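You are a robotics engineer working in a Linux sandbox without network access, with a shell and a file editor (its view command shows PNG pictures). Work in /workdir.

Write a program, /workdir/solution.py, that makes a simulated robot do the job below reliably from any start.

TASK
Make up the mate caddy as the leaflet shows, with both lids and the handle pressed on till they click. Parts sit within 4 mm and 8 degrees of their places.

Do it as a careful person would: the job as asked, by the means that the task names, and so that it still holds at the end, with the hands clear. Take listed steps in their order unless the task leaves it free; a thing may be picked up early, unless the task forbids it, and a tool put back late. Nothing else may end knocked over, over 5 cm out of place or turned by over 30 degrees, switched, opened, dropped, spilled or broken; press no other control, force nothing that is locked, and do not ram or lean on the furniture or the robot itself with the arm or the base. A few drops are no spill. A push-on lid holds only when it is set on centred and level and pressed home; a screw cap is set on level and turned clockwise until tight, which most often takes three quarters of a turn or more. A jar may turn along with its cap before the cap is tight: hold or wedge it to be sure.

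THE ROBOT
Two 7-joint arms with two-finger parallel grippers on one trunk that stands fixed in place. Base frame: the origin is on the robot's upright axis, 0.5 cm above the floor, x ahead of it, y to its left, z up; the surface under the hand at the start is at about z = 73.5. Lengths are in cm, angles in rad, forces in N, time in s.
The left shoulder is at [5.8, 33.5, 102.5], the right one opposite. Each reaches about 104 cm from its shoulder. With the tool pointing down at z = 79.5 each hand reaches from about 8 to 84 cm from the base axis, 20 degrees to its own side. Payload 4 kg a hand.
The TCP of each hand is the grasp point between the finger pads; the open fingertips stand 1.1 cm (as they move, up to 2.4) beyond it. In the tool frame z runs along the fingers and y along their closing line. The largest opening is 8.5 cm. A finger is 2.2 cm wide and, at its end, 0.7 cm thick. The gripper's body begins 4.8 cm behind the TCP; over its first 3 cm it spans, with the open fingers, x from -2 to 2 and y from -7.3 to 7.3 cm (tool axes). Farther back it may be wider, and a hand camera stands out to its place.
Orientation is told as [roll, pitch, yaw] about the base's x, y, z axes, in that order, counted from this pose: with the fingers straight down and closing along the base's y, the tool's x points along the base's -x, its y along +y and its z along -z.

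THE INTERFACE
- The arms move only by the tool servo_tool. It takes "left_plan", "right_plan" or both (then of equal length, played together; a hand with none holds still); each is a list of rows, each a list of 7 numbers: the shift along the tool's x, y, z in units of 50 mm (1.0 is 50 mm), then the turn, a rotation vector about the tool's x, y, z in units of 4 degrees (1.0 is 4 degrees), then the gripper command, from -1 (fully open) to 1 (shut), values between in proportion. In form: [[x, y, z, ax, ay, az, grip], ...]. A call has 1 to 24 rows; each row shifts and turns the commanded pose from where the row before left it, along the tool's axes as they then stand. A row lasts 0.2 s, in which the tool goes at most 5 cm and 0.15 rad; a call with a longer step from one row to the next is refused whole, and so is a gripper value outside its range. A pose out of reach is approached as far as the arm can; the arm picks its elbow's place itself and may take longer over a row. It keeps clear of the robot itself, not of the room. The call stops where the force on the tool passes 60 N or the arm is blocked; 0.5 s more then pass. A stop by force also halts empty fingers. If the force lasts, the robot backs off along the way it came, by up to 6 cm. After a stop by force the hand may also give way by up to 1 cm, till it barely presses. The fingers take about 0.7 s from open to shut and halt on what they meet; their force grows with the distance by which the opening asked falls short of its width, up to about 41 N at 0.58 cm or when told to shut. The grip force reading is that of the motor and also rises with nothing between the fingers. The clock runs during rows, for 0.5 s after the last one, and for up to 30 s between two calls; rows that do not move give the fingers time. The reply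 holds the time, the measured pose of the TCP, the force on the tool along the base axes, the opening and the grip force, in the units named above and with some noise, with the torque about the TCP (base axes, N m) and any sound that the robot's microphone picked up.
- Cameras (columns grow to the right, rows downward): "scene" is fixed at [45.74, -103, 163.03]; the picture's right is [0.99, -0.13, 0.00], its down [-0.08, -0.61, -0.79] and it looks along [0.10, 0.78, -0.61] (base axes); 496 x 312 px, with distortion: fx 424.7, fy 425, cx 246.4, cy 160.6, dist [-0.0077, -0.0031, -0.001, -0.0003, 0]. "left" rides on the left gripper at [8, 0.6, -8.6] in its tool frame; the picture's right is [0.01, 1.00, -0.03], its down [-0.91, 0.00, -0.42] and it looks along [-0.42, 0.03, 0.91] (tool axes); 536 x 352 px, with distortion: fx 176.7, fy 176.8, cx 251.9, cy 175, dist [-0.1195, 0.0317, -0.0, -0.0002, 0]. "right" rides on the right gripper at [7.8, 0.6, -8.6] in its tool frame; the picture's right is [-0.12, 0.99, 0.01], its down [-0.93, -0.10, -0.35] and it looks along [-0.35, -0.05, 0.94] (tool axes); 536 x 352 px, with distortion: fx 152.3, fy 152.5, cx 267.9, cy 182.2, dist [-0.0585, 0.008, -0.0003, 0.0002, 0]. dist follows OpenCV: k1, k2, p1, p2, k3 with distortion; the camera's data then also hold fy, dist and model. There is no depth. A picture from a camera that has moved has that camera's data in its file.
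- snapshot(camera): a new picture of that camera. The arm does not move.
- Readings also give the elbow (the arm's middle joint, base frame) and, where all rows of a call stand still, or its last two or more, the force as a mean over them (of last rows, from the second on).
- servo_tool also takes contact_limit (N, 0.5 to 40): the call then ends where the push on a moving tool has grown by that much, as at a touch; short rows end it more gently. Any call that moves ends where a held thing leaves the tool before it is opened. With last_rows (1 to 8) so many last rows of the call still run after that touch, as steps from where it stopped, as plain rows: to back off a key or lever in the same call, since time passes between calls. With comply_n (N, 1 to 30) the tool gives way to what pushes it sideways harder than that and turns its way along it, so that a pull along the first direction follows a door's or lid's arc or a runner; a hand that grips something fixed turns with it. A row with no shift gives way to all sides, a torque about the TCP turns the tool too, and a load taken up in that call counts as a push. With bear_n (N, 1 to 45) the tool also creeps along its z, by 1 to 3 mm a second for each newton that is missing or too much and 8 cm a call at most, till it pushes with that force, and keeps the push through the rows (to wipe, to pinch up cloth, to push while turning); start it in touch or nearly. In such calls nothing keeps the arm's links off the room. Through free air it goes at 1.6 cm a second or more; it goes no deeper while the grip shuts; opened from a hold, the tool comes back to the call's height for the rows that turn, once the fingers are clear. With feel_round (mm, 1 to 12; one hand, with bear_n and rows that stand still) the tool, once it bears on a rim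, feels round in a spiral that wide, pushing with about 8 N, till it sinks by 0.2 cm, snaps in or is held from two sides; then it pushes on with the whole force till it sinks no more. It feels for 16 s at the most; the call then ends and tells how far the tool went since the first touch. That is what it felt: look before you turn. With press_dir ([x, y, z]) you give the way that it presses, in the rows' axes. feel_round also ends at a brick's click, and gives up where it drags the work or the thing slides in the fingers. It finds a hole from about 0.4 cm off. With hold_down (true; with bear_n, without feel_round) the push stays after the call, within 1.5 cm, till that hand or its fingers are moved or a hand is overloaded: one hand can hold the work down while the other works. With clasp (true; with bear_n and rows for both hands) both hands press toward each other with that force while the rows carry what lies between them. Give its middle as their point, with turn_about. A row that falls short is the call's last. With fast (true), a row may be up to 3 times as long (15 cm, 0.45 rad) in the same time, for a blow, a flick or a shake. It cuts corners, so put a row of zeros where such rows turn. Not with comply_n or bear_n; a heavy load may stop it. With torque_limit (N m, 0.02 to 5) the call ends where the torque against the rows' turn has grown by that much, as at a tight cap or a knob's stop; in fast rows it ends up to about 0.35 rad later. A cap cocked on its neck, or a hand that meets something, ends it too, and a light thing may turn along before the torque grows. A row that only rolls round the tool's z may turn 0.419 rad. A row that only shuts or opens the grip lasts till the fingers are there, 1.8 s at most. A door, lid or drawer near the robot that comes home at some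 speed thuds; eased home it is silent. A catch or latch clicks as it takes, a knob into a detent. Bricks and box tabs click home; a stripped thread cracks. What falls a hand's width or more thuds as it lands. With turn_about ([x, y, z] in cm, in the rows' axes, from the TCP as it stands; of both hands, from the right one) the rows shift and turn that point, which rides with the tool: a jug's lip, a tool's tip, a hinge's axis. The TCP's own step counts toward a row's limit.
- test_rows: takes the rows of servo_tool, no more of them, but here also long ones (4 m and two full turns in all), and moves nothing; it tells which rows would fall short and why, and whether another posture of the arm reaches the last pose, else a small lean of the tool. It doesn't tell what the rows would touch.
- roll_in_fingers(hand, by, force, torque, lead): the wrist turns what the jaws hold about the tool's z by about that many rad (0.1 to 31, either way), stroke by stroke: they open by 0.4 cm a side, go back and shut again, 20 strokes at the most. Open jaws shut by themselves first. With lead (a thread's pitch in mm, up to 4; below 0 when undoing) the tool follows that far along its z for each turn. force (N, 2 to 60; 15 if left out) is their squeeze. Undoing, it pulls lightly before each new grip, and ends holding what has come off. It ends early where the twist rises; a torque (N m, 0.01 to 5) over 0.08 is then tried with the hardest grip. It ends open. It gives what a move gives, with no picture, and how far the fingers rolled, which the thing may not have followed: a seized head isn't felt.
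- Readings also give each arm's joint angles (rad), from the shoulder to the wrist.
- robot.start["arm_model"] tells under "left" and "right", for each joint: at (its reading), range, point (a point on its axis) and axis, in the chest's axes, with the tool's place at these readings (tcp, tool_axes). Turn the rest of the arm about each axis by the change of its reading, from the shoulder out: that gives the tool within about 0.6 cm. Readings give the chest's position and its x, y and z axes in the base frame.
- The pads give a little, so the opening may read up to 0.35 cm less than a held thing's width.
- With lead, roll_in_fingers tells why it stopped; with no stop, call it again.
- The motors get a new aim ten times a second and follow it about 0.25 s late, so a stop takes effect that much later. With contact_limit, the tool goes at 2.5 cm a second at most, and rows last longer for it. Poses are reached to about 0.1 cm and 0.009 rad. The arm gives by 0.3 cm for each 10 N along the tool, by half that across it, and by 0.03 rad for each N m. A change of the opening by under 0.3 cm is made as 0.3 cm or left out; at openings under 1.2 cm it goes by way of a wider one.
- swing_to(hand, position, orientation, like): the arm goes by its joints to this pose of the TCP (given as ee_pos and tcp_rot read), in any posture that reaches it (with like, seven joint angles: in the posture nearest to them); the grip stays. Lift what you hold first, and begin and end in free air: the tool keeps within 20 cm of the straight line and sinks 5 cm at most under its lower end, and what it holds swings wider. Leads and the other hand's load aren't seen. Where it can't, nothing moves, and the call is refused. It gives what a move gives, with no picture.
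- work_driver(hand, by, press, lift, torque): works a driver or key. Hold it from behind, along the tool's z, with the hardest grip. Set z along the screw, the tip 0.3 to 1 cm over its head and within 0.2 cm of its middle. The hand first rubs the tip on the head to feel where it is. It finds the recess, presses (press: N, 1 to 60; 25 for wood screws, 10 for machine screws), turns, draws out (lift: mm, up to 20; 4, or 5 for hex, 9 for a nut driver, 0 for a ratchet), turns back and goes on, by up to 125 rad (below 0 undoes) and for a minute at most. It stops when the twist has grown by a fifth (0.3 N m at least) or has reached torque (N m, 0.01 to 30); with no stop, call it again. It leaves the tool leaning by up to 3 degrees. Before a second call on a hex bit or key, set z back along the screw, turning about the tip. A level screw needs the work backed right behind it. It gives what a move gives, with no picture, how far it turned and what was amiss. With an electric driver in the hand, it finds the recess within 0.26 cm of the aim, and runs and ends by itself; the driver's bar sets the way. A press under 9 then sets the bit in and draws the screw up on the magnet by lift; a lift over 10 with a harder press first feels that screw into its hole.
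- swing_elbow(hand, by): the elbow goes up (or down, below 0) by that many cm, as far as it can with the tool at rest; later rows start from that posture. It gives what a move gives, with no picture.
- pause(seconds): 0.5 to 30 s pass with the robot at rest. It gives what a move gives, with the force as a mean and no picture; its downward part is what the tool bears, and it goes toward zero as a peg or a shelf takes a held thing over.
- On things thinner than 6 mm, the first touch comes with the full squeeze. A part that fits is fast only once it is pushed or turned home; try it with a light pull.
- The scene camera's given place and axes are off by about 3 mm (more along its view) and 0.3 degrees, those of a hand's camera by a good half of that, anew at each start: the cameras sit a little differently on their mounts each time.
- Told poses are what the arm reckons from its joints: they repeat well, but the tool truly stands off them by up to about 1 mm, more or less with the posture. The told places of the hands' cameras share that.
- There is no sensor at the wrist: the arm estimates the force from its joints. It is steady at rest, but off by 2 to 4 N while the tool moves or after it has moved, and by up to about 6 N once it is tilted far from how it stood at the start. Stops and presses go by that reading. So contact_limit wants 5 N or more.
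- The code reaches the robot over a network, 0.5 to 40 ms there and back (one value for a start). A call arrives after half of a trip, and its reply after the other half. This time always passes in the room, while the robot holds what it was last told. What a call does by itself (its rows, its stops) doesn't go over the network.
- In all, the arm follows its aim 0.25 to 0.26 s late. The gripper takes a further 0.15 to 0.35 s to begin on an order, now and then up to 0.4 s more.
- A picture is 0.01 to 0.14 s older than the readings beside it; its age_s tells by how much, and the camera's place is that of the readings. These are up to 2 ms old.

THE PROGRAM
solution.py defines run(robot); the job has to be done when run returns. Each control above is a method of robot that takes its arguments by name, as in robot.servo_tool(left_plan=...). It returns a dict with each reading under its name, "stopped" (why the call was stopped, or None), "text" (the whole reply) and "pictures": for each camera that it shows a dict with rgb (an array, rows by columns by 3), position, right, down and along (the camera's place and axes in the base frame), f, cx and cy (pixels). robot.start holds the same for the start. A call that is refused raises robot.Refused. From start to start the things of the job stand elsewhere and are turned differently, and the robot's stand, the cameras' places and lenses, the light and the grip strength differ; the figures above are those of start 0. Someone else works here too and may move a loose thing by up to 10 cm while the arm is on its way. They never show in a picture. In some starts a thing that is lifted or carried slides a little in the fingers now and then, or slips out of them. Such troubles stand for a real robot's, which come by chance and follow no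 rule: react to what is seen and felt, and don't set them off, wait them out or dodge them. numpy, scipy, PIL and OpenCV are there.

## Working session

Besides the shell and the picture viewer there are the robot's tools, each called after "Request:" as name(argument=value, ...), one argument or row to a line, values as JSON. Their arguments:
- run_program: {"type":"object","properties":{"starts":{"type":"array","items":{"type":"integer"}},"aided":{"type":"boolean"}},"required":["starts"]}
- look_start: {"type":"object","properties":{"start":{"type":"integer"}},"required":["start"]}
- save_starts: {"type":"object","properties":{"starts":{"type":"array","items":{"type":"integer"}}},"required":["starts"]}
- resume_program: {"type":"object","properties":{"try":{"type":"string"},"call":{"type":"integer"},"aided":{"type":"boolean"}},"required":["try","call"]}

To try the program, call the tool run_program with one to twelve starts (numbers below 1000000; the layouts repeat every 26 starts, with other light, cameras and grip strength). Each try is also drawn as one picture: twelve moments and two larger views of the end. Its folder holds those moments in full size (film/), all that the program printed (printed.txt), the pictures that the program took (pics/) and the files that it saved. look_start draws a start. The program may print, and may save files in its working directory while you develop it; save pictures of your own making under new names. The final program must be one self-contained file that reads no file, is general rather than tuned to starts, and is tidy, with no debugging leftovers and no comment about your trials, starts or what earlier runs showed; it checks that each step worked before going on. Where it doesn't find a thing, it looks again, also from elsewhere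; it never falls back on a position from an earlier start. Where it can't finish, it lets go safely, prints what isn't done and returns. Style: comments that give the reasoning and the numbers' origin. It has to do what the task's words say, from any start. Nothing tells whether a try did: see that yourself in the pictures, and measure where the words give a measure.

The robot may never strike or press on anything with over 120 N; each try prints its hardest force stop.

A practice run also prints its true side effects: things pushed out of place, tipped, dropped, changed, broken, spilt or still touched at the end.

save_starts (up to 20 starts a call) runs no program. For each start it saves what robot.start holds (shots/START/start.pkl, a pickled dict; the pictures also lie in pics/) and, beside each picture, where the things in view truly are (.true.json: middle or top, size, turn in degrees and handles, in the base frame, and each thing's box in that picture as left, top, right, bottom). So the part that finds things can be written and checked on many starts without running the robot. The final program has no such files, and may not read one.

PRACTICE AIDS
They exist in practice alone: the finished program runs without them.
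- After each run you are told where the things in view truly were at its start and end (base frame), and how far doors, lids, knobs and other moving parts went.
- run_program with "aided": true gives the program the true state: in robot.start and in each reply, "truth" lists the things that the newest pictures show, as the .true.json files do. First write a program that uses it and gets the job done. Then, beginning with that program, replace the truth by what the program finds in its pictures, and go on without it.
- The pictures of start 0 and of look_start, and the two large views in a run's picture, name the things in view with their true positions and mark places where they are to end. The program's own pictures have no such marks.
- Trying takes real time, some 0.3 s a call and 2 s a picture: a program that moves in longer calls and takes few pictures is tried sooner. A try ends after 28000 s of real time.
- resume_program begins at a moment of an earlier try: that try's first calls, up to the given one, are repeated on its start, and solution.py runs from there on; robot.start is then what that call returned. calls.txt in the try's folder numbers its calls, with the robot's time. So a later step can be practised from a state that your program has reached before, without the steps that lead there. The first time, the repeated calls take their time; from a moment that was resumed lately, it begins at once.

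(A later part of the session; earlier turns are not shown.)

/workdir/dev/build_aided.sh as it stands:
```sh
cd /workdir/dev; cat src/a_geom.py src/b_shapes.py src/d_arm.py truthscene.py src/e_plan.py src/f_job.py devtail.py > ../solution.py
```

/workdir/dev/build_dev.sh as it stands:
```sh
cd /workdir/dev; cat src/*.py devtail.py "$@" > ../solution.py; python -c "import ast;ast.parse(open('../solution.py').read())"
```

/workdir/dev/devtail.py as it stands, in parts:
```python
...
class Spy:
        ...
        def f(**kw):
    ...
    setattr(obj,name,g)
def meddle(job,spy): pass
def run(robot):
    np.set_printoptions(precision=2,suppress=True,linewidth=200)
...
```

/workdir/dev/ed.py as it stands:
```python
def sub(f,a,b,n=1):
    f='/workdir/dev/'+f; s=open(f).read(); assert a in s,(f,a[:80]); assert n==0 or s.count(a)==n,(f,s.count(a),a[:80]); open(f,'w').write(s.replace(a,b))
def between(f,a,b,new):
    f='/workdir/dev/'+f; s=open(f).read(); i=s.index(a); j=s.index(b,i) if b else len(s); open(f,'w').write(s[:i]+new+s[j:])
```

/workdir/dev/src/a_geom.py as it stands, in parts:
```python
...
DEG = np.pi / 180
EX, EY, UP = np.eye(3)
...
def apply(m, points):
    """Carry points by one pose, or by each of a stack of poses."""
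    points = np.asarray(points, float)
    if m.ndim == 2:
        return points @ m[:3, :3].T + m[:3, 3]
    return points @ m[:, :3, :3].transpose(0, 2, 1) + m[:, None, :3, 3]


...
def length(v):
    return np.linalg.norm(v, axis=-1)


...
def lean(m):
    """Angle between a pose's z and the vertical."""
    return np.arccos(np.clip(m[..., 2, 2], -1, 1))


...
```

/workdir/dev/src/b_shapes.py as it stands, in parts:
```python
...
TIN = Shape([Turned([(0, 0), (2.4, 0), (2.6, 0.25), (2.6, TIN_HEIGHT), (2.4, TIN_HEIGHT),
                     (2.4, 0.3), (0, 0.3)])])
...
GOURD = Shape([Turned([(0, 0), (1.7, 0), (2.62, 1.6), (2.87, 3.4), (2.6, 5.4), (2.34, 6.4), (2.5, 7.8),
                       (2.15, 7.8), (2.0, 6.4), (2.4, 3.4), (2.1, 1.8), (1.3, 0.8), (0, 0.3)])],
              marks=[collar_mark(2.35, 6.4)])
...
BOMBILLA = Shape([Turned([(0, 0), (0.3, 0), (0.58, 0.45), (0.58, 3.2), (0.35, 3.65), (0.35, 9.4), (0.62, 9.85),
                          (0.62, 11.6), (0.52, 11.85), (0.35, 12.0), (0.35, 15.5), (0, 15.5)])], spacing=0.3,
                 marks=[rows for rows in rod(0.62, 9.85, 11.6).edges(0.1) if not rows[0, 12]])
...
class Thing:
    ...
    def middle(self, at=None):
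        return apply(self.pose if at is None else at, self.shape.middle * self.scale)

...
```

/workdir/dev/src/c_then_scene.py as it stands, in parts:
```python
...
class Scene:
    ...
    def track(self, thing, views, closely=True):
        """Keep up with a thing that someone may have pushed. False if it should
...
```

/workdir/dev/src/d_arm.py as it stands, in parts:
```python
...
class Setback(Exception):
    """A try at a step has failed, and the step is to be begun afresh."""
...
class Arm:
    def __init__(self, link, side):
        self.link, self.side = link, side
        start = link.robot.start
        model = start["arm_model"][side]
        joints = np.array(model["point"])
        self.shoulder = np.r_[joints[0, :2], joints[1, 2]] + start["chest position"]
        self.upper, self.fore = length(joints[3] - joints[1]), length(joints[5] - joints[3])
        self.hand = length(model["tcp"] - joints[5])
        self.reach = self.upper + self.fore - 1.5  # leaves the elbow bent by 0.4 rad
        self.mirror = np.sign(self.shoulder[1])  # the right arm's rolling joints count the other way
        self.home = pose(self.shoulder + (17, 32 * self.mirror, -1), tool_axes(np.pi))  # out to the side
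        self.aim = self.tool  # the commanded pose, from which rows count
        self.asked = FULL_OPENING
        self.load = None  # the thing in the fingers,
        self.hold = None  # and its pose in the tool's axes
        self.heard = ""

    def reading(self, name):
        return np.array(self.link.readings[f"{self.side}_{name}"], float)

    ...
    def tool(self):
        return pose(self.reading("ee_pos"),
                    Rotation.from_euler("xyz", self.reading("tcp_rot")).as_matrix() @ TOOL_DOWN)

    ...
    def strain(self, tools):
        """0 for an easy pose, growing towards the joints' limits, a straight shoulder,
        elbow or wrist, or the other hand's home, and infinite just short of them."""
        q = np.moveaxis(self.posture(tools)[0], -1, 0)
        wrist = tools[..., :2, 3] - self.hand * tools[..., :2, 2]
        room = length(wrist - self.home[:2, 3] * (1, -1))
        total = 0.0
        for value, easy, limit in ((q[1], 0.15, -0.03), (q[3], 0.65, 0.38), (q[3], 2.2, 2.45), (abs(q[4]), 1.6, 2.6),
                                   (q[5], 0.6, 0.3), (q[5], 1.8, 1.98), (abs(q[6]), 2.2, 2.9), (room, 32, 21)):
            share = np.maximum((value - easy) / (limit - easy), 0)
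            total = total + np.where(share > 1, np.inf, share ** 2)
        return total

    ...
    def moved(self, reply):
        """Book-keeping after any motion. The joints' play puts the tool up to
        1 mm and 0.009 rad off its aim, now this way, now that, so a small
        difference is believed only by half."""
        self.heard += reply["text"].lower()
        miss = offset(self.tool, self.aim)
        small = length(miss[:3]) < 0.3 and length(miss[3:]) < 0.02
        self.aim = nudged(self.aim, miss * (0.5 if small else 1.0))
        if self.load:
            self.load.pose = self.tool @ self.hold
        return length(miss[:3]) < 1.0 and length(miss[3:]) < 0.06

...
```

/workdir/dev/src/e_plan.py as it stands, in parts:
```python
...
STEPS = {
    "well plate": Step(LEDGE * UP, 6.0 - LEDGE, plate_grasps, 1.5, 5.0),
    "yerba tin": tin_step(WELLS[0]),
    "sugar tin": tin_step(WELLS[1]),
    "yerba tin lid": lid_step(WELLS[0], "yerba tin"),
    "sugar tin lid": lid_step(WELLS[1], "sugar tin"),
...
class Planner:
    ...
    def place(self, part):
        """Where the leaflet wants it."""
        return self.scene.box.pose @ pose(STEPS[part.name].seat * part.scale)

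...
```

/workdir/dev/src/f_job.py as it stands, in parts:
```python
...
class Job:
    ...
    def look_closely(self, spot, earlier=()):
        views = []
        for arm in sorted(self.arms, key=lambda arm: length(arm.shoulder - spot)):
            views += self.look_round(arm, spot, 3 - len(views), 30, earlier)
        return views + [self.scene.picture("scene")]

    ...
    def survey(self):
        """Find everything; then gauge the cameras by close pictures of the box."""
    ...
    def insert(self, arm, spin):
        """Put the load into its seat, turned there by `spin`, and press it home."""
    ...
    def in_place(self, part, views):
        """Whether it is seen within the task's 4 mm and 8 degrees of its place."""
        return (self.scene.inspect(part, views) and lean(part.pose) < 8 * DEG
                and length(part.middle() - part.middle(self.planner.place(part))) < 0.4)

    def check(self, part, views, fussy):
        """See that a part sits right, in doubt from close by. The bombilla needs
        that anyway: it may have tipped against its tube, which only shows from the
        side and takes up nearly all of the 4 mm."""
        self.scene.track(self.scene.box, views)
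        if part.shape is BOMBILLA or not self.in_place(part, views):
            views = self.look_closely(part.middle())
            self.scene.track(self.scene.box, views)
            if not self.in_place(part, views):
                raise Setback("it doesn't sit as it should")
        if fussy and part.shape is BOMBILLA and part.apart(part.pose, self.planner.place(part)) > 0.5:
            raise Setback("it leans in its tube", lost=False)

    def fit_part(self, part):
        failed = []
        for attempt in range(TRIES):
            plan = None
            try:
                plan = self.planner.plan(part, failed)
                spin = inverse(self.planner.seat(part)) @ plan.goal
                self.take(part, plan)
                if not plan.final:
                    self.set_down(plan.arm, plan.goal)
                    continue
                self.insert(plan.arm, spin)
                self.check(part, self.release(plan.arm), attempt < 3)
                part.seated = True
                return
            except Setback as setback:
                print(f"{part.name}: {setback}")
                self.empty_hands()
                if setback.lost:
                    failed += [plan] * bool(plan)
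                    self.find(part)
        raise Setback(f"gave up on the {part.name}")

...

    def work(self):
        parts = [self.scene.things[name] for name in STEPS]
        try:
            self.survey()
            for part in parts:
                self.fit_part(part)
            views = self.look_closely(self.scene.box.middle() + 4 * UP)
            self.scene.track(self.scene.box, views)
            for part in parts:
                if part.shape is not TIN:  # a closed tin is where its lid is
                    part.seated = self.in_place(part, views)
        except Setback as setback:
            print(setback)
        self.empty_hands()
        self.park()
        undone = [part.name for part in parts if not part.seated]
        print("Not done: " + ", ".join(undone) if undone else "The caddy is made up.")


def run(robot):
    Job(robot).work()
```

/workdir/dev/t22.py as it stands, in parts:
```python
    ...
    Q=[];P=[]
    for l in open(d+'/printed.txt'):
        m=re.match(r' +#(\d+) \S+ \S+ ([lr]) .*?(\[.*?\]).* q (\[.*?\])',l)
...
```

```bash
cd /workdir/runs; grep -B2 -A1 "the arm was blocked; " 02[0-4]_start*/printed.txt | grep -v start51 | cut -c1-230 | sed 's/printed.txt//' | head -48; grep -h "joint . at its end\|meet the other" 02[0-4]_start*/printed.txt | cut -c1-260 | head -20
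```

```text
024_start23/-      track [150] mate caddy box: 0.22(765)/0.23 d 0.91 err [-0.44 -1.8  -2.47] lean 0.0/0 dyaw -0.1 BIGERR cpu 0.9
024_start23/-      insp [150] yerba tin: UNSEEN 0.02(72)/0.09 d 0.00 err [-0.58 -1.82 -2.52] lean 0.1/1 BIGERR cpu 0.1
024_start23/:   #467 698.7 servo_t r n=2 [71.02, -4.54, 86.45] F [-0.3, 1.9, 1.2] w 1.76 q [0.3, 1.0, -0.2, 0.8, 0.2, 1.2, 0.0] stops so far: 1 | stopped in row 2 (right hand): the arm was blocked; the commanded pose is
024_start23/-   #468 699.7 servo_t r n=2 [71.11, -4.4, 86.45] F [-4.1, -4.1, 18.2] w 1.76 q [0.3, 1.0, -0.2, 0.8, 0.2, 1.1, 0.0] stops so far: 1
024_start23/-   #469 700.7 servo_t r n=2 [71.14, -4.25, 86.41] F [-4.3, -8.9, 33.4] w 1.76 q [0.3, 1.0, -0.2, 0.8, 0.2, 1.1, 0.0] stops so far: 1
024_start23/:   #470 702.1 servo_t r n=2 [71.28, -4.11, 86.46] F [-0.8, -0.1, 3.1] w 1.76 q [0.3, 1.0, -0.2, 0.8, 0.2, 1.1, 0.0] stops so far: 2 | stopped in row 2 (right hand): the arm was blocked; the commanded pose i
024_start23/-   #471 703.3 servo_t r n=9 cont=8 [71.28, -4.11, 86.47] F [-1.0, 2.2, 2.9] w 1.76 q [0.3, 1.0, -0.2, 0.8, 0.2, 1.1, 0.0] stops so far: 2 | stopped in row 4 (right hand): TOUCH
--
024_start23/-      track [157] mate caddy box: 0.25(668)/0.25 d 0.08 err [-0.47 -1.67 -2.11] lean 0.0/0 dyaw -0.4 BIGERR cpu 1.0
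024_start23/-      insp [157] yerba tin: UNSEEN 0.02(82)/0.10 d 0.00 err [-0.26 -1.68 -2.17] lean 0.1/0 BIGERR cpu 0.1
024_start23/:   #492 732.1 servo_t r n=1 [71.56, -3.53, 86.46] F [-0.2, 0.2, 4.0] w 1.76 q [0.3, 1.0, -0.2, 0.8, 0.2, 1.2, 0.0] stops so far: 3 | stopped in row 1 (right hand): the arm was blocked; the commanded pose is
024_start23/-   #493 732.9 servo_t r n=1 [71.58, -3.52, 86.46] F [-0.6, 0.0, 4.5] w 1.76 q [0.3, 1.0, -0.2, 0.8, 0.2, 1.2, 0.0] stops so far: 3
--
024_start23/-   #497 736.3 servo_t r n=2 [71.56, -3.52, 86.42] F [0.2, -1.0, 24.0] w 1.76 q [0.3, 1.1, -0.2, 0.8, 0.2, 1.2, 0.0] stops so far: 3
024_start23/-   #498 737.2 servo_t r n=2 [71.56, -3.54, 86.41] F [1.3, -3.3, 35.4] w 1.76 q [0.3, 1.0, -0.2, 0.8, 0.2, 1.2, 0.0] stops so far: 3
024_start23/:   #499 738.6 servo_t r n=2 [71.63, -3.48, 86.47] F [1.0, 1.5, 1.8] w 1.76 q [0.3, 1.0, -0.2, 0.8, 0.2, 1.2, 0.0] stops so far: 4 | stopped in row 2 (right hand): the arm was blocked; the commanded pose is 
024_start23/-   #500 739.8 servo_t r n=8 cont=8 [71.62, -3.45, 86.47] F [1.3, 1.0, 2.3] w 1.76 q [0.3, 1.0, -0.2, 0.8, 0.2, 1.2, 0.0] stops so far: 4 | stopped in row 3 (right hand): TOUCH
--
024_start23/-   #506 744.5 servo_t r n=2 [71.61, -3.48, 86.43] F [0.9, -1.1, 24.7] w 1.76 q [0.3, 1.1, -0.2, 0.7, 0.2, 1.2, 0.0] stops so far: 4
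024_start23/-   #507 745.4 servo_t r n=2 [71.71, -3.44, 86.42] F [-2.2, -1.8, 34.9] w 1.76 q [0.3, 1.1, -0.2, 0.7, 0.2, 1.2, 0.0] stops so far: 4
024_start23/:   #508 746.8 servo_t r n=2 [71.68, -3.51, 86.45] F [1.3, 0.8, 2.6] w 1.76 q [0.3, 1.1, -0.2, 0.7, 0.2, 1.2, 0.0] stops so far: 5 | stopped in row 2 (right hand): the arm was blocked; the commanded pose is 
024_start23/-   #509 747.7 servo_t r n=2 [71.68, -3.52, 86.44] F [0.7, -0.7, 12.9] w 1.76 q [0.3, 1.1, -0.2, 0.8, 0.2, 1.2, 0.0] stops so far: 5
--
024_start23/-   #516 753.6 servo_t r n=2 [71.5, -3.52, 86.45] F [3.2, -2.2, 21.8] w 1.76 q [0.4, 1.0, -0.2, 0.8, 0.2, 1.2, 0.0] stops so far: 5
024_start23/-   #517 754.5 servo_t r n=2 [71.47, -3.47, 86.43] F [2.2, -4.8, 31.9] w 1.76 q [0.4, 1.0, -0.2, 0.8, 0.2, 1.2, 0.0] stops so far: 5
024_start23/:   #518 756.0 servo_t r n=2 [71.54, -3.46, 86.47] F [0.9, 1.1, 1.2] w 1.76 q [0.4, 1.0, -0.2, 0.8, 0.2, 1.2, 0.0] stops so far: 6 | stopped in row 2 (right hand): the arm was blocked; the commanded pose is 
024_start23/-   #519 757.0 servo_t r n=2 [71.41, -3.51, 86.44] F [0.8, 0.5, 10.3] w 1.76 q [0.4, 1.0, -0.2, 0.8, 0.2, 1.2, 0.0] stops so far: 6
--
024_start23/-   #534 781.3 servo_t r n=1 [71.83, -3.24, 86.41] F [-6.3, -3.3, 30.9] w 1.76 q [0.4, 1.1, -0.2, 0.7, 0.2, 1.2, 0.0] stops so far: 6
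024_start23/-   #535 782.0 servo_t r n=1 [71.9, -3.21, 86.39] F [-10.7, -6.5, 41.5] w 1.76 q [0.4, 1.1, -0.2, 0.7, 0.2, 1.2, 0.0] stops so far: 6
024_start23/:   #536 783.3 servo_t r n=1 [72.0, -3.17, 86.44] F [-1.7, -0.5, 4.7] w 1.76 q [0.4, 1.1, -0.2, 0.7, 0.2, 1.2, 0.0] stops so far: 7 | stopped in row 1 (right hand): the arm was blocked; the commanded pose is
024_start23/-   #537 784.5 servo_t r n=8 cont=8 [72.0, -3.16, 86.45] F [-1.3, 1.0, 3.2] w 1.76 q [0.4, 1.1, -0.2, 0.7, 0.2, 1.2, 0.0] stops so far: 7 | stopped in row 4 (right hand): TOUCH
--
024_start23/-   #1375 1913.5 servo_t l n=4 bear=33 [68.1, -8.91, 86.57] F [-8.7, 3.5, 32.5] w 1.76 q [0.5, 1.1, -0.3, 0.6, 0.3, 1.3, -0.2] stops so far: 7
024_start23/-   #1376 1914.8 servo_t l n=4 bear=40 [68.18, -8.95, 86.55] F [-11.5, 5.3, 39.6] w 1.76 q [0.5, 1.1, -0.3, 0.6, 0.3, 1.3, -0.2] stops so far: 7
024_start23/:   #1377 1916.6 servo_t l n=4 bear=45 [68.27, -8.96, 86.59] F [-0.6, -0.5, 2.7] w 1.76 q [0.5, 1.1, -0.3, 0.6, 0.3, 1.3, -0.2] stops so far: 8 | stopped in row 4 (left hand): the arm was blocked; the comman
024_start23/-   #1378 1917.5 servo_t l n=2 [68.28, -9.04, 88.33] F [-0.8, 0.7, -1.4] w 1.76 q [0.5, 1.1, -0.3, 0.5, 0.3, 1.3, -0.2] stops so far: 8
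--
024_start23/-   #1389 1929.1 servo_t l n=4 bear=33 [68.52, -8.95, 86.55] F [-7.0, 3.5, 31.8] w 1.76 q [0.5, 1.2, -0.3, 0.5, 0.3, 1.3, -0.2] stops so far: 8
024_start23/-   #1390 1930.4 servo_t l n=4 bear=40 [68.52, -8.98, 86.54] F [-8.5, 4.6, 39.4] w 1.76 q [0.5, 1.1, -0.3, 0.6, 0.3, 1.3, -0.2] stops so far: 8
024_start23/:   #1391 1932.2 servo_t l n=4 bear=45 [68.62, -9.1, 86.59] F [-1.6, 0.8, 2.9] w 1.76 q [0.5, 1.1, -0.3, 0.6, 0.3, 1.3, -0.2] stops so far: 9 | stopped in row 4 (left hand): the arm was blocked; the commande
024_start23/-   #1392 1933.1 servo_t l n=2 [68.6, -9.06, 88.14] F [0.4, 0.3, -0.6] w 1.76 q [0.5, 1.1, -0.3, 0.5, 0.3, 1.3, -0.2] stops so far: 9
--
024_start23/-   #1402 1944.0 servo_t l n=4 bear=33 [68.33, -8.91, 86.53] F [-8.1, 3.1, 32.2] w 1.76 q [0.5, 1.1, -0.3, 0.6, 0.3, 1.3, -0.2] stops so far: 9
024_start23/-   #1403 1945.4 servo_t l n=4 bear=40 [68.38, -8.95, 86.53] F [-10.9, 5.1, 39.5] w 1.76 q [0.5, 1.1, -0.3, 0.6, 0.3, 1.3, -0.2] stops so far: 9
024_start23/:   #1404 1947.2 servo_t l n=4 bear=45 [68.46, -9.04, 86.59] F [-0.6, -0.4, 2.1] w 1.76 q [0.5, 1.1, -0.3, 0.6, 0.3, 1.3, -0.2] stops so far: 10 | stopped in row 4 (left hand): the arm was blocked; the comma
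024_start23/-   #1405 1948.2 servo_t l n=2 [68.46, -9.0, 88.07] F [0.5, -0.6, -2.9] w 1.76 q [0.5, 1.1, -0.3, 0.5, 0.3, 1.3, -0.2] stops so far: 10
--
   #64 158.9 servo_t l n=10 [34.33, -27.63, 93.9] F [-1.2, 0.6, -0.5] w 8.5 q [1.6, 1.0, 0.3, 0.9, 0.5, 1.4, -0.9] left hand out of reach, approached as far as the arm can: row 6 (row 6: the arm would meet the other arm; short by 0.9 cm and 0.052 rad)
   #65 159.6 servo_t l n=8 [34.35, -27.64, 93.85] F [-1.4, 0.4, -0.1] w 8.5 q [1.6, 1.0, 0.3, 0.9, 0.5, 1.4, -0.9] left hand out of reach, approached as far as the arm can: row 1 (row 1: the arm would meet the other arm; short by 0.4 cm and 0.07 rad)
   #66 160.4 servo_t l n=8 [34.35, -27.64, 93.87] F [-1.4, 0.5, 0.0] w 8.5 q [1.6, 1.0, 0.3, 0.9, 0.5, 1.4, -0.9] left hand out of reach, approached as far as the arm can: row 1 (row 1: the arm would meet the other arm; short by 0.4 cm and 0.052 rad)
   #45 112.3 servo_t r n=8 [36.72, 15.16, 90.43] F [-2.5, -2.5, -1.4] w 8.51 q [1.5, 1.0, 0.3, 1.1, 0.6, 1.5, -0.9] right hand out of reach, approached as far as the arm can: row 7 (row 7: the arm would meet the other arm; short by 1.6 cm and 0.07 rad)
   #47 114.4 servo_t r n=3 [36.73, 15.17, 90.49] F [-2.4, -2.3, -1.1] w 8.51 q [1.5, 1.0, 0.3, 1.1, 0.6, 1.5, -0.9] right hand out of reach, approached as far as the arm can: row 2 (row 2: the arm would meet the other arm; short by 1.8 cm and 0.052 rad)
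   #49 116.4 servo_t r n=3 [36.73, 15.17, 90.5] F [-2.3, -2.5, -1.0] w 8.51 q [1.5, 1.0, 0.3, 1.1, 0.6, 1.5, -0.9] right hand out of reach, approached as far as the arm can: row 2 (row 2: the arm would meet the other arm; short by 1.8 cm and 0.052 rad)
   #51 124.1 servo_t r n=24 [28.41, -33.68, 92.41] F [-0.1, 0.3, -1.0] w 8.51 q [-0.8, -0.3, -0.9, 2.5, 0.0, 0.5, 0.2] right hand out of reach, approached as far as the arm can: row 21 (row 21: joint 4 at its end (1 is at the shoulder); short by 2.2 cm and 0.0
   #522 1052.8 servo_t r n=24 [79.59, -1.5, 97.4] F [0.5, -3.2, 2.5] w 8.52 q [0.6, 1.2, -0.7, 0.6, -1.6, -1.4, 3.1] right hand out of reach, approached as far as the arm can: row 7 (row 7: joint 7 at its end (1 is at the shoulder); short by 1.6 cm and 0.052 r
   #524 1054.7 servo_t r n=24 [79.57, -1.62, 97.64] F [1.0, -2.5, 2.7] w 8.52 q [0.6, 1.2, -0.7, 0.6, -1.5, -1.4, 3.1] right hand out of reach, approached as far as the arm can: row 1 (row 1: joint 7 at its end (1 is at the shoulder); short by 1.7 cm and 0.052
   #526 1056.5 servo_t r n=24 [79.56, -1.6, 97.64] F [1.4, -2.2, 2.6] w 8.52 q [0.6, 1.2, -0.7, 0.6, -1.5, -1.4, 3.1] right hand out of reach, approached as far as the arm can: row 1 (row 1: joint 7 at its end (1 is at the shoulder); short by 0.1 cm and 0.052 
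   #773 1149.5 servo_t l n=2 [64.37, 9.68, 97.39] F [0.6, 1.1, 1.9] w 1.67 q [0.4, 1.2, -0.1, 0.1, 0.0, 2.0, 1.0] left hand out of reach, approached as far as the arm can: row 2 (row 2: joint 6 at its end (1 is at the shoulder); short by 0.7 cm and 0.035 rad)
   #774 1150.3 servo_t l n=1 [64.34, 9.58, 97.5] F [1.1, 1.6, 1.3] w 1.67 q [0.4, 1.2, -0.1, 0.1, 0.0, 2.0, 1.0] left hand out of reach, approached as far as the arm can: row 1 (row 1: joint 6 at its end (1 is at the shoulder); short by 0.7 cm and 0.035 rad)
   #775 1151.0 servo_t l n=1 [64.16, 9.53, 97.48] F [1.9, 2.2, 0.7] w 1.67 q [0.4, 1.1, -0.1, 0.2, 0.0, 2.0, 1.0] left hand out of reach, approached as far as the arm can: row 1 (row 1: joint 6 at its end (1 is at the shoulder); short by 0.6 cm and 0.035 rad)
   #776 1151.7 servo_t l n=1 [64.18, 9.56, 97.47] F [1.5, 2.4, 0.6] w 1.67 q [0.4, 1.1, -0.1, 0.2, 0.0, 2.0, 1.0] left hand out of reach, approached as far as the arm can: row 1 (row 1: joint 6 at its end (1 is at the shoulder); short by 0.6 cm and 0.035 rad)
   #784 1164.5 servo_t l n=13 [64.63, 9.06, 94.75] F [0.2, -0.2, -1.2] w 1.67 q [0.4, 1.2, -0.0, 0.1, 0.0, 2.1, 1.0] left hand out of reach, approached as far as the arm can: row 13 (row 13: joint 6 at its end (1 is at the shoulder); short by 0.8 cm and 0.0 ra
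   #1143 1822.5 servo_t l n=14 [43.35, 14.49, 100.11] F [2.9, 1.2, 1.0] w 8.49 q [-1.9, -0.1, -2.7, 2.3, -1.8, -0.6, 3.1] left hand out of reach, approached as far as the arm can: row 3 (row 3: joint 7 at its end (1 is at the shoulder); short by 0.3 cm and 0.0
   #1145 1825.2 servo_t l n=24 [41.44, 19.08, 99.88] F [3.0, 0.7, 1.0] w 8.49 q [-1.9, -0.0, -2.7, 2.4, -1.8, -0.6, 3.0] left hand out of reach, approached as far as the arm can: row 3 (row 3: joint 7 at its end (1 is at the shoulder); short by 1.9 cm and 0.07
```

```bash
cd /workdir/dev; cat > /tmp/e1.py <<'EOF'
import sys; sys.path.insert(0,'/workdir/dev')
from ed import *
sub('src/d_arm.py','''        self.heard = ""

''','''        self.heard = ""
        self.snags = []  # where the hand was when the arm met something in the room

''')
sub('src/d_arm.py','''        elbow or wrist, or the other hand's home, and infinite just short of them."""''','''        elbow or wrist, the other hand's home or a snag, and infinite just short of them."""''')
sub('src/d_arm.py','''        room = length(wrist - self.home[:2, 3] * (1, -1))
''','''        room = np.min([length(wrist - spot) for spot in (self.home[:2, 3] * (1, -1), *self.snags)], 0)
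''')
sub('src/d_arm.py','''        self.heard += reply["text"].lower()
''','''        self.heard += reply["text"].lower()
        if "something outside" in reply["text"]:
            self.snags.append(self.tool[:2, 3])
''')
between('src/f_job.py','    def check(self, part, views, fussy):','    def fit_part(','''    def sits_right(self, part, views):
        """The same, in doubt from close by. The bombilla needs that anyway: it
        may have tipped against its tube, which only shows from the side."""
        if part.shape is not BOMBILLA and self.in_place(part, views):
            return True
        views = self.look_closely(part.middle())
        self.scene.track(self.scene.box, views)
        return self.in_place(part, views)

    def check(self, part, views, fussy):
        """A bombilla that has tipped leans by 3 degrees, which takes up nearly all
        of the 4 mm. Half of that is beyond the error of seeing it."""
        self.scene.track(self.scene.box, views)
        if not self.sits_right(part, views):
            raise Setback("it doesn't sit as it should")
        if fussy and part.shape is BOMBILLA:
            grip = apply(part.pose - self.planner.place(part), 10.7 * part.scale * UP)
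            if length(grip[:2]) > 0.3 or lean(part.pose) > 1.35 * DEG:
                raise Setback("it leans in its tube", lost=False)

''')
between('src/f_job.py','    def work(self):','def run(robot)','''    def assemble(self, parts):
        self.survey()
        for part in parts:
            self.fit_part(part)
        # A last look at the whole. A closed tin is where its lid is, and only what lies loose can be set right.
        views = self.look_closely(self.scene.box.middle() + 4 * UP)
        self.scene.track(self.scene.box, views)
        for part in parts:
            part.seated = part.shape is TIN or self.sits_right(part, views)
            if not part.seated and part.shape in (GOURD, BOMBILLA):
                self.fit_part(part)

    def work(self):
        parts = [self.scene.things[name] for name in STEPS]
        for stage in (partial(self.assemble, parts), self.empty_hands, self.park):
            try:
                stage()
            except Exception as trouble:  # whatever it was, the hands still have to let go and get clear
                print(f"Stopped: {trouble}")
        undone = [part.name for part in parts if not part.seated]
        print("Not done: " + ", ".join(undone) if undone else "The caddy is made up.")


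''')
sub('devtail.py','''    meddle(job,spy)
    try''','''    def traced(f):
        def g(*a):
            try: return f(*a)
            except Setback: raise
            except Exception: traceback.print_exc(file=sys.stdout); raise
        return g
    job.assemble=traced(job.assemble)
    meddle(job,spy)
    try''')
sub('sum.py','^gave|','^Stopped|')
EOF
python /tmp/e1.py && sh build_dev.sh && echo ok
```

```text
ok
```

Request:
run_program(
  starts=[23,50,51,53,56,55,34,52,57,58,59,60],
  aided=true,
)

```text
start 23: the program ran to its end; ended at 672 s after 449 calls; force stops 0; side effects: none; picture: runs/025_start23/film.png
truly, at the start (base frame, cm): mate caddy box middle [68.7, -8.1, 77.1], turned -105.0 degrees; well plate middle [86.9, 17.4, 75.6], turned -111.0 degrees; yerba tin middle [74.5, 16.3, 78.0], turned 105.0 degrees; sugar tin middle [58.0, 7.0, 78.0], turned 66.0 degrees; mate gourd middle [72.1, 33.2, 78.0], turned 163.0 degrees; bombilla middle [63.3, -39.8, 83.1], turned -92.0 degrees; yerba tin lid middle [58.4, -6.2, 75.5], turned -160.0 degrees; sugar tin lid middle [48.5, -28.2, 75.5], turned -149.0 degrees; caddy handle middle [71.3, -41.6, 83.8], turned 89.0 degrees; parts board middle [68.8, -41.5, 76.7], turned -91.0 degrees
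truly, at the end (base frame, cm): mate caddy box middle [68.8, -8.1, 77.1], turned -105.0 degrees; well plate middle [69.9, -8.3, 78.0], turned -105.0 degrees; yerba tin middle [72.0, -1.1, 78.8], turned 98.0 degrees; sugar tin middle [70.0, -8.1, 78.8], turned 45.0 degrees; mate gourd middle [68.1, -15.2, 78.8], turned 119.0 degrees; bombilla middle [61.6, -14.9, 82.7], turned -62.0 degrees; yerba tin lid middle [72.0, -1.1, 83.4], turned -160.0 degrees; sugar tin lid middle [70.0, -8.1, 83.4], turned -136.0 degrees; caddy handle middle [69.8, -8.4, 84.0], turned 75.0 degrees

start 50: the program ran to its end; ended at 997 s after 648 calls; force stops 0; side effects: none; picture: runs/025_start50/film.png
truly, at the start (base frame, cm): mate caddy box middle [43.7, -16.8, 75.8], turned -6.0 degrees; well plate middle [81.2, 6.6, 75.1], turned -75.0 degrees; yerba tin middle [60.5, 10.7, 76.7], turned 136.0 degrees; sugar tin middle [54.9, 0.4, 76.7], turned -147.0 degrees; mate gourd middle [64.8, -14.3, 76.7], turned 104.0 degrees; bombilla middle [51.9, -48.9, 81.3], turned 53.0 degrees; yerba tin lid middle [76.5, -18.3, 74.4], turned 90.0 degrees; sugar tin lid middle [40.7, -32.3, 74.4], turned -16.0 degrees; caddy handle middle [58.1, -54.1, 82.0], turned 68.0 degrees; parts board middle [56.0, -53.2, 75.5], turned -112.0 degrees
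truly, at the end (base frame, cm): mate caddy box middle [43.7, -17.0, 75.8], turned -6.0 degrees; well plate middle [43.9, -16.0, 76.7], turned -6.0 degrees; yerba tin middle [37.0, -15.3, 77.4], turned 94.0 degrees; sugar tin middle [43.6, -16.0, 77.4], turned -154.0 degrees; mate gourd middle [50.2, -16.6, 77.4], turned -107.0 degrees; bombilla middle [51.0, -22.6, 81.0], turned 93.0 degrees; yerba tin lid middle [37.0, -15.3, 81.7], turned 113.0 degrees; sugar tin lid middle [43.6, -16.0, 81.7], turned -8.0 degrees; caddy handle middle [43.8, -16.0, 82.2], turned 174.0 degrees; parts board middle [56.0, -53.2, 75.5], turned -112.0 degrees

start 51: the program ran to its end; ended at 786 s after 510 calls; force stops 0; side effects: none; picture: runs/025_start51/film.png
truly, at the start (base frame, cm): mate caddy box middle [64.0, -22.6, 76.5], turned -119.0 degrees; well plate middle [87.5, -2.6, 75.0], turned -72.0 degrees; yerba tin middle [60.1, 3.5, 77.4], turned -122.0 degrees; sugar tin middle [68.0, 7.0, 77.4], turned 11.0 degrees; mate gourd middle [47.0, -23.2, 77.4], turned 7.0 degrees; bombilla middle [61.6, -52.7, 82.2], turned -12.0 degrees; yerba tin lid middle [73.6, -33.7, 75.0], turned 90.0 degrees; sugar tin lid middle [30.6, -38.2, 75.0], turned -44.0 degrees; caddy handle middle [68.3, -56.2, 83.0], turned 80.0 degrees; parts board middle [65.9, -55.8, 76.1], turned -100.0 degrees; leaflet middle [89.9, -41.8, 87.2], turned -105.0 degrees
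truly, at the end (base frame, cm): mate caddy box middle [63.8, -22.5, 76.5], turned -119.0 degrees; well plate middle [64.7, -23.0, 77.4], turned -119.0 degrees; yerba tin middle [68.2, -16.8, 78.1], turned -176.0 degrees; sugar tin middle [64.8, -22.7, 78.1], turned -7.0 degrees; mate gourd middle [61.4, -28.8, 78.1], turned -5.0 degrees; bombilla middle [55.5, -27.3, 81.9], turned 19.0 degrees; yerba tin lid middle [68.2, -16.8, 82.6], turned 109.0 degrees; sugar tin lid middle [64.8, -22.7, 82.6], turned -29.0 degrees; caddy handle middle [64.6, -23.0, 83.2], turned 61.0 degrees

start 53: the program ran to its end; ended at 668 s after 443 calls; force stops 0; side effects: none; picture: runs/025_start53/film.png
truly, at the start (base frame, cm): mate caddy box middle [65.6, -0.5, 77.5], turned -126.0 degrees; well plate middle [76.1, 32.2, 76.4], turned -107.0 degrees; yerba tin middle [42.1, 5.1, 78.5], turned 29.0 degrees; sugar tin middle [56.0, 20.2, 78.5], turned -33.0 degrees; mate gourd middle [45.6, 22.1, 78.5], turned 103.0 degrees; bombilla middle [63.1, -36.4, 83.7], turned -144.0 degrees; yerba tin lid middle [39.8, -12.8, 75.8], turned -8.0 degrees; sugar tin lid middle [49.1, -39.1, 75.8], turned 135.0 degrees; caddy handle middle [71.1, -39.2, 84.5], turned 90.0 degrees
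truly, at the end (base frame, cm): mate caddy box middle [65.6, -0.5, 77.5], turned -126.0 degrees; well plate middle [66.6, -1.1, 78.5], turned -126.0 degrees; yerba tin middle [71.3, 5.2, 79.3], turned 21.0 degrees; sugar tin middle [66.8, -0.8, 79.3], turned -53.0 degrees; mate gourd middle [62.3, -7.1, 79.3], turned 68.0 degrees; bombilla middle [56.0, -4.4, 83.3], turned -108.0 degrees; yerba tin lid middle [71.3, 5.2, 84.1], turned 14.0 degrees; sugar tin lid middle [66.8, -0.8, 84.1], turned 175.0 degrees; caddy handle middle [66.5, -1.1, 84.7], turned 53.0 degrees

start 56: the program ran to its end; ended at 698 s after 444 calls; force stops 0; side effects: none; picture: runs/025_start56/film.png
truly, at the start (base frame, cm): mate caddy box middle [61.8, 8.5, 77.3], turned -82.0 degrees; well plate middle [75.9, 30.0, 75.9], turned -87.0 degrees; yerba tin middle [39.6, 34.5, 78.2], turned 119.0 degrees; sugar tin middle [61.6, 31.6, 78.2], turned 93.0 degrees; mate gourd middle [48.0, 24.4, 78.2], turned -137.0 degrees; bombilla middle [80.1, -21.5, 83.1], turned -68.0 degrees; yerba tin lid middle [49.7, -13.7, 75.7], turned 41.0 degrees; sugar tin lid middle [50.0, -3.5, 75.7], turned -142.0 degrees; caddy handle middle [87.1, -21.7, 83.8], turned 94.0 degrees
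truly, at the end (base frame, cm): mate caddy box middle [61.8, 8.5, 77.3], turned -82.0 degrees; well plate middle [62.8, 8.6, 78.2], turned -82.0 degrees; yerba tin middle [61.8, 15.8, 78.9], turned 97.0 degrees; sugar tin middle [62.8, 9.0, 78.9], turned 79.0 degrees; mate gourd middle [63.8, 1.9, 78.9], turned -153.0 degrees; bombilla middle [57.9, -0.3, 82.7], turned -45.0 degrees; yerba tin lid middle [61.8, 15.8, 83.4], turned 63.0 degrees; sugar tin lid middle [62.8, 9.0, 83.4], turned -119.0 degrees; caddy handle middle [62.8, 8.6, 84.0], turned 98.0 degrees

start 55: the program ran to its end; ended at 710 s after 447 calls; force stops 0; side effects: none; picture: runs/025_start55/film.png
truly, at the start (base frame, cm): mate caddy box middle [47.0, -27.2, 76.4], turned 40.0 degrees; well plate middle [66.1, -2.2, 75.6], turned -135.0 degrees; yerba tin middle [76.9, 11.6, 77.3], turned 130.0 degrees; sugar tin middle [45.6, 2.4, 77.3], turned -120.0 degrees; mate gourd middle [42.7, 11.7, 77.3], turned -69.0 degrees; bombilla middle [49.7, -57.1, 82.1], turned -66.0 degrees; yerba tin lid middle [70.8, -58.3, 74.9], turned -93.0 degrees; sugar tin lid middle [39.3, -45.7, 74.9], turned -1.0 degrees; caddy handle middle [56.0, -56.7, 82.8], turned 53.0 degrees; parts board middle [55.2, -55.9, 76.1], turned -108.0 degrees
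truly, at the end (base frame, cm): mate caddy box middle [47.1, -27.1, 76.4], turned 40.0 degrees; well plate middle [46.5, -26.4, 77.3], turned 40.0 degrees; yerba tin middle [41.2, -30.9, 78.1], turned 74.0 degrees; sugar tin middle [46.2, -26.7, 78.1], turned -150.0 degrees; mate gourd middle [51.7, -22.2, 78.1], turned -106.0 degrees; bombilla middle [56.4, -25.6, 81.7], turned -27.0 degrees; yerba tin lid middle [41.2, -30.9, 82.4], turned -73.0 degrees; sugar tin lid middle [46.2, -26.7, 82.4], turned 26.0 degrees; caddy handle middle [46.4, -26.4, 83.0], turned 40.0 degrees; parts board middle [55.2, -55.9, 76.1], turned -108.0 degrees

start 34: the program ran to its end; ended at 829 s after 545 calls; force stops 0; side effects: none; picture: runs/025_start34/film.png
truly, at the start (base frame, cm): mate caddy box middle [48.9, 10.6, 77.8], turned -33.0 degrees; well plate middle [72.5, 32.4, 77.2], turned -90.0 degrees; yerba tin middle [80.4, 2.4, 78.7], turned 91.0 degrees; sugar tin middle [58.9, 40.5, 78.7], turned 109.0 degrees; mate gourd middle [36.0, 30.8, 78.7], turned 93.0 degrees; bombilla middle [60.7, -34.2, 83.5], turned -57.0 degrees; yerba tin lid middle [72.8, 11.8, 76.3], turned -2.0 degrees; sugar tin lid middle [51.1, -10.4, 76.3], turned -156.0 degrees; caddy handle middle [66.7, -31.4, 84.2], turned -65.0 degrees; parts board middle [64.5, -32.4, 77.5], turned -65.0 degrees
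truly, at the end (base frame, cm): mate caddy box middle [48.6, 10.5, 77.8], turned -33.0 degrees; well plate middle [49.2, 11.3, 78.7], turned -33.0 degrees; yerba tin middle [43.4, 15.2, 79.4], turned 26.0 degrees; sugar tin middle [48.9, 11.4, 79.4], turned 78.0 degrees; mate gourd middle [54.8, 7.7, 79.4], turned 66.0 degrees; bombilla middle [52.7, 1.9, 83.1], turned -16.0 degrees; yerba tin lid middle [43.4, 15.2, 83.8], turned -5.0 degrees; sugar tin lid middle [48.9, 11.4, 83.8], turned -142.0 degrees; caddy handle middle [49.2, 11.3, 84.4], turned -33.0 degrees

start 52: the program ran to its end; ended at 792 s after 484 calls; force stops 0; side effects: none; picture: runs/025_start52/film.png
truly, at the start (base frame, cm): mate caddy box middle [68.5, 4.9, 76.3], turned -104.0 degrees; well plate middle [67.2, 41.0, 75.5], turned 87.0 degrees; yerba tin middle [50.9, 10.3, 77.2], turned -117.0 degrees; sugar tin middle [77.9, 0.7, 77.2], turned -41.0 degrees; mate gourd middle [47.7, 17.1, 77.2], turned -82.0 degrees; bombilla middle [73.2, -24.1, 82.0], turned -45.0 degrees; yerba tin lid middle [54.5, -12.3, 74.8], turned -41.0 degrees; sugar tin lid middle [52.5, -26.6, 74.8], turned -113.0 degrees; caddy handle middle [76.3, -25.3, 82.7], turned 56.0 degrees; ribbed rest middle [67.5, 41.1, 74.3], turned -77.0 degrees
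truly, at the end (base frame, cm): mate caddy box middle [68.6, 4.9, 76.3], turned -104.0 degrees; well plate middle [69.6, 4.7, 77.2], turned -104.0 degrees; yerba tin middle [71.5, 11.6, 77.9], turned -147.0 degrees; sugar tin middle [69.7, 5.0, 77.9], turned -29.0 degrees; mate gourd middle [67.9, -1.7, 77.9], turned -99.0 degrees; bombilla middle [61.8, -1.7, 81.6], turned -29.0 degrees; yerba tin lid middle [71.5, 11.6, 82.4], turned -11.0 degrees; sugar tin lid middle [69.7, 5.0, 82.4], turned -82.0 degrees; caddy handle middle [69.5, 4.7, 82.9], turned 76.0 degrees

start 57: the program ran to its end; ended at 1157 s after 533 calls; force stops 0; side effects: none; picture: runs/025_start57/film.png
truly, at the start (base frame, cm): mate caddy box middle [63.2, -17.0, 75.8], turned -103.0 degrees; well plate middle [81.3, 16.9, 75.1], turned -104.0 degrees; yerba tin middle [62.0, 15.4, 76.7], turned 140.0 degrees; sugar tin middle [44.9, -0.8, 76.7], turned -119.0 degrees; mate gourd middle [51.7, 24.2, 76.7], turned 106.0 degrees; bombilla middle [65.1, -49.5, 81.4], turned 74.0 degrees; yerba tin lid middle [52.2, -41.8, 74.4], turned 57.0 degrees; sugar tin lid middle [78.7, -12.2, 74.4], turned -83.0 degrees; caddy handle middle [72.4, -48.7, 82.1], turned 82.0 degrees
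truly, at the end (base frame, cm): mate caddy box middle [63.3, -17.0, 75.8], turned -102.0 degrees; well plate middle [64.3, -17.2, 76.7], turned -102.0 degrees; yerba tin middle [65.9, -10.4, 77.4], turned 119.0 degrees; sugar tin middle [64.5, -16.8, 77.4], turned -137.0 degrees; mate gourd middle [63.0, -23.5, 77.4], turned 55.0 degrees; bombilla middle [56.9, -23.7, 81.0], turned 107.0 degrees; yerba tin lid middle [65.9, -10.4, 81.7], turned 89.0 degrees; sugar tin lid middle [64.5, -16.8, 81.7], turned -79.0 degrees; caddy handle middle [82.2, -35.1, 74.0], turned 102.0 degrees

start 58: the program ran to its end; ended at 987 s after 588 calls; force stops 0; side effects: none; picture: runs/025_start58/film.png
truly, at the start (base frame, cm): mate caddy box middle [74.1, -21.9, 77.2], turned 4.0 degrees; well plate middle [75.0, 8.5, 76.5], turned -84.0 degrees; yerba tin middle [56.0, -5.4, 78.1], turned 3.0 degrees; sugar tin middle [72.5, 30.3, 78.1], turned -6.0 degrees; mate gourd middle [61.8, 21.7, 78.1], turned 100.0 degrees; bombilla middle [57.7, -53.2, 82.8], turned -81.0 degrees; yerba tin lid middle [55.5, -31.4, 75.7], turned -24.0 degrees; sugar tin lid middle [56.2, -22.8, 75.7], turned -72.0 degrees; caddy handle middle [64.2, -52.2, 83.5], turned 99.0 degrees; parts board middle [61.9, -52.6, 76.8], turned -81.0 degrees; ribbed rest middle [74.9, 8.0, 75.3], turned -99.0 degrees
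truly, at the end (base frame, cm): mate caddy box middle [74.3, -21.8, 77.2], turned 4.0 degrees; well plate middle [74.3, -20.9, 78.1], turned 4.0 degrees; yerba tin middle [67.4, -21.5, 78.8], turned -7.0 degrees; sugar tin middle [74.0, -21.0, 78.8], turned -78.0 degrees; mate gourd middle [80.9, -20.3, 78.8], turned 61.0 degrees; bombilla middle [82.7, -26.0, 82.4], turned -65.0 degrees; yerba tin lid middle [67.4, -21.5, 83.2], turned 26.0 degrees; sugar tin lid middle [74.0, -21.0, 83.2], turned -84.0 degrees; caddy handle middle [74.2, -20.9, 83.7], turned -176.0 degrees

start 59: the program ran to its end; ended at 642 s after 334 calls; force stops 0; side effects: none; picture: runs/025_start59/film.png
truly, at the start (base frame, cm): mate caddy box middle [48.2, -23.5, 77.6], turned 155.0 degrees; well plate middle [79.0, 0.7, 76.0], turned -115.0 degrees; yerba tin middle [87.2, -6.1, 78.5], turned -126.0 degrees; sugar tin middle [57.7, -5.3, 78.5], turned -96.0 degrees; mate gourd middle [61.3, 4.2, 78.5], turned 73.0 degrees; bombilla middle [55.5, -62.9, 83.9], turned 179.0 degrees; yerba tin lid middle [43.2, -39.3, 75.9], turned -135.0 degrees; sugar tin lid middle [70.7, -41.2, 75.9], turned -160.0 degrees; caddy handle middle [62.9, -64.2, 84.7], turned 102.0 degrees; parts board middle [60.3, -62.6, 77.2], turned -86.0 degrees
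truly, at the end (base frame, cm): mate caddy box middle [48.2, -23.5, 77.6], turned 155.0 degrees; well plate middle [47.8, -24.6, 78.5], turned 156.0 degrees; sugar tin middle [57.7, -5.3, 78.5], turned -96.0 degrees; mate gourd middle [61.3, 4.2, 78.5], turned 73.0 degrees; bombilla middle [55.5, -62.9, 83.9], turned 179.0 degrees; yerba tin lid middle [43.2, -39.3, 75.9], turned -135.0 degrees; sugar tin lid middle [70.7, -41.2, 75.9], turned -160.0 degrees; caddy handle middle [62.9, -64.2, 84.7], turned 102.0 degrees

start 60: the program ran to its end; ended at 693 s after 446 calls; force stops 0; side effects: none; picture: runs/025_start60/film.png
truly, at the start (base frame, cm): mate caddy box middle [48.9, 10.6, 77.8], turned -33.0 degrees; well plate middle [72.5, 32.4, 77.2], turned -90.0 degrees; yerba tin middle [80.4, 2.4, 78.7], turned 91.0 degrees; sugar tin middle [58.9, 40.5, 78.7], turned 109.0 degrees; mate gourd middle [36.0, 30.8, 78.7], turned 93.0 degrees; bombilla middle [60.7, -34.2, 83.5], turned -57.0 degrees; yerba tin lid middle [72.8, 11.8, 76.3], turned -2.0 degrees; sugar tin lid middle [51.1, -10.4, 76.3], turned -156.0 degrees; caddy handle middle [66.7, -31.4, 84.2], turned -65.0 degrees; parts board middle [64.5, -32.4, 77.5], turned -65.0 degrees
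truly, at the end (base frame, cm): mate caddy box middle [48.9, 10.6, 77.8], turned -34.0 degrees; well plate middle [49.4, 11.5, 78.7], turned -33.0 degrees; yerba tin middle [43.6, 15.3, 79.4], turned 154.0 degrees; sugar tin middle [49.1, 11.6, 79.4], turned 74.0 degrees; mate gourd middle [54.9, 7.9, 79.4], turned 64.0 degrees; bombilla middle [52.9, 2.1, 83.1], turned -16.0 degrees; yerba tin lid middle [43.6, 15.3, 83.8], turned -5.0 degrees; sugar tin lid middle [49.1, 11.6, 83.8], turned -144.0 degrees; caddy handle middle [49.4, 11.4, 84.4], turned -34.0 degrees
```

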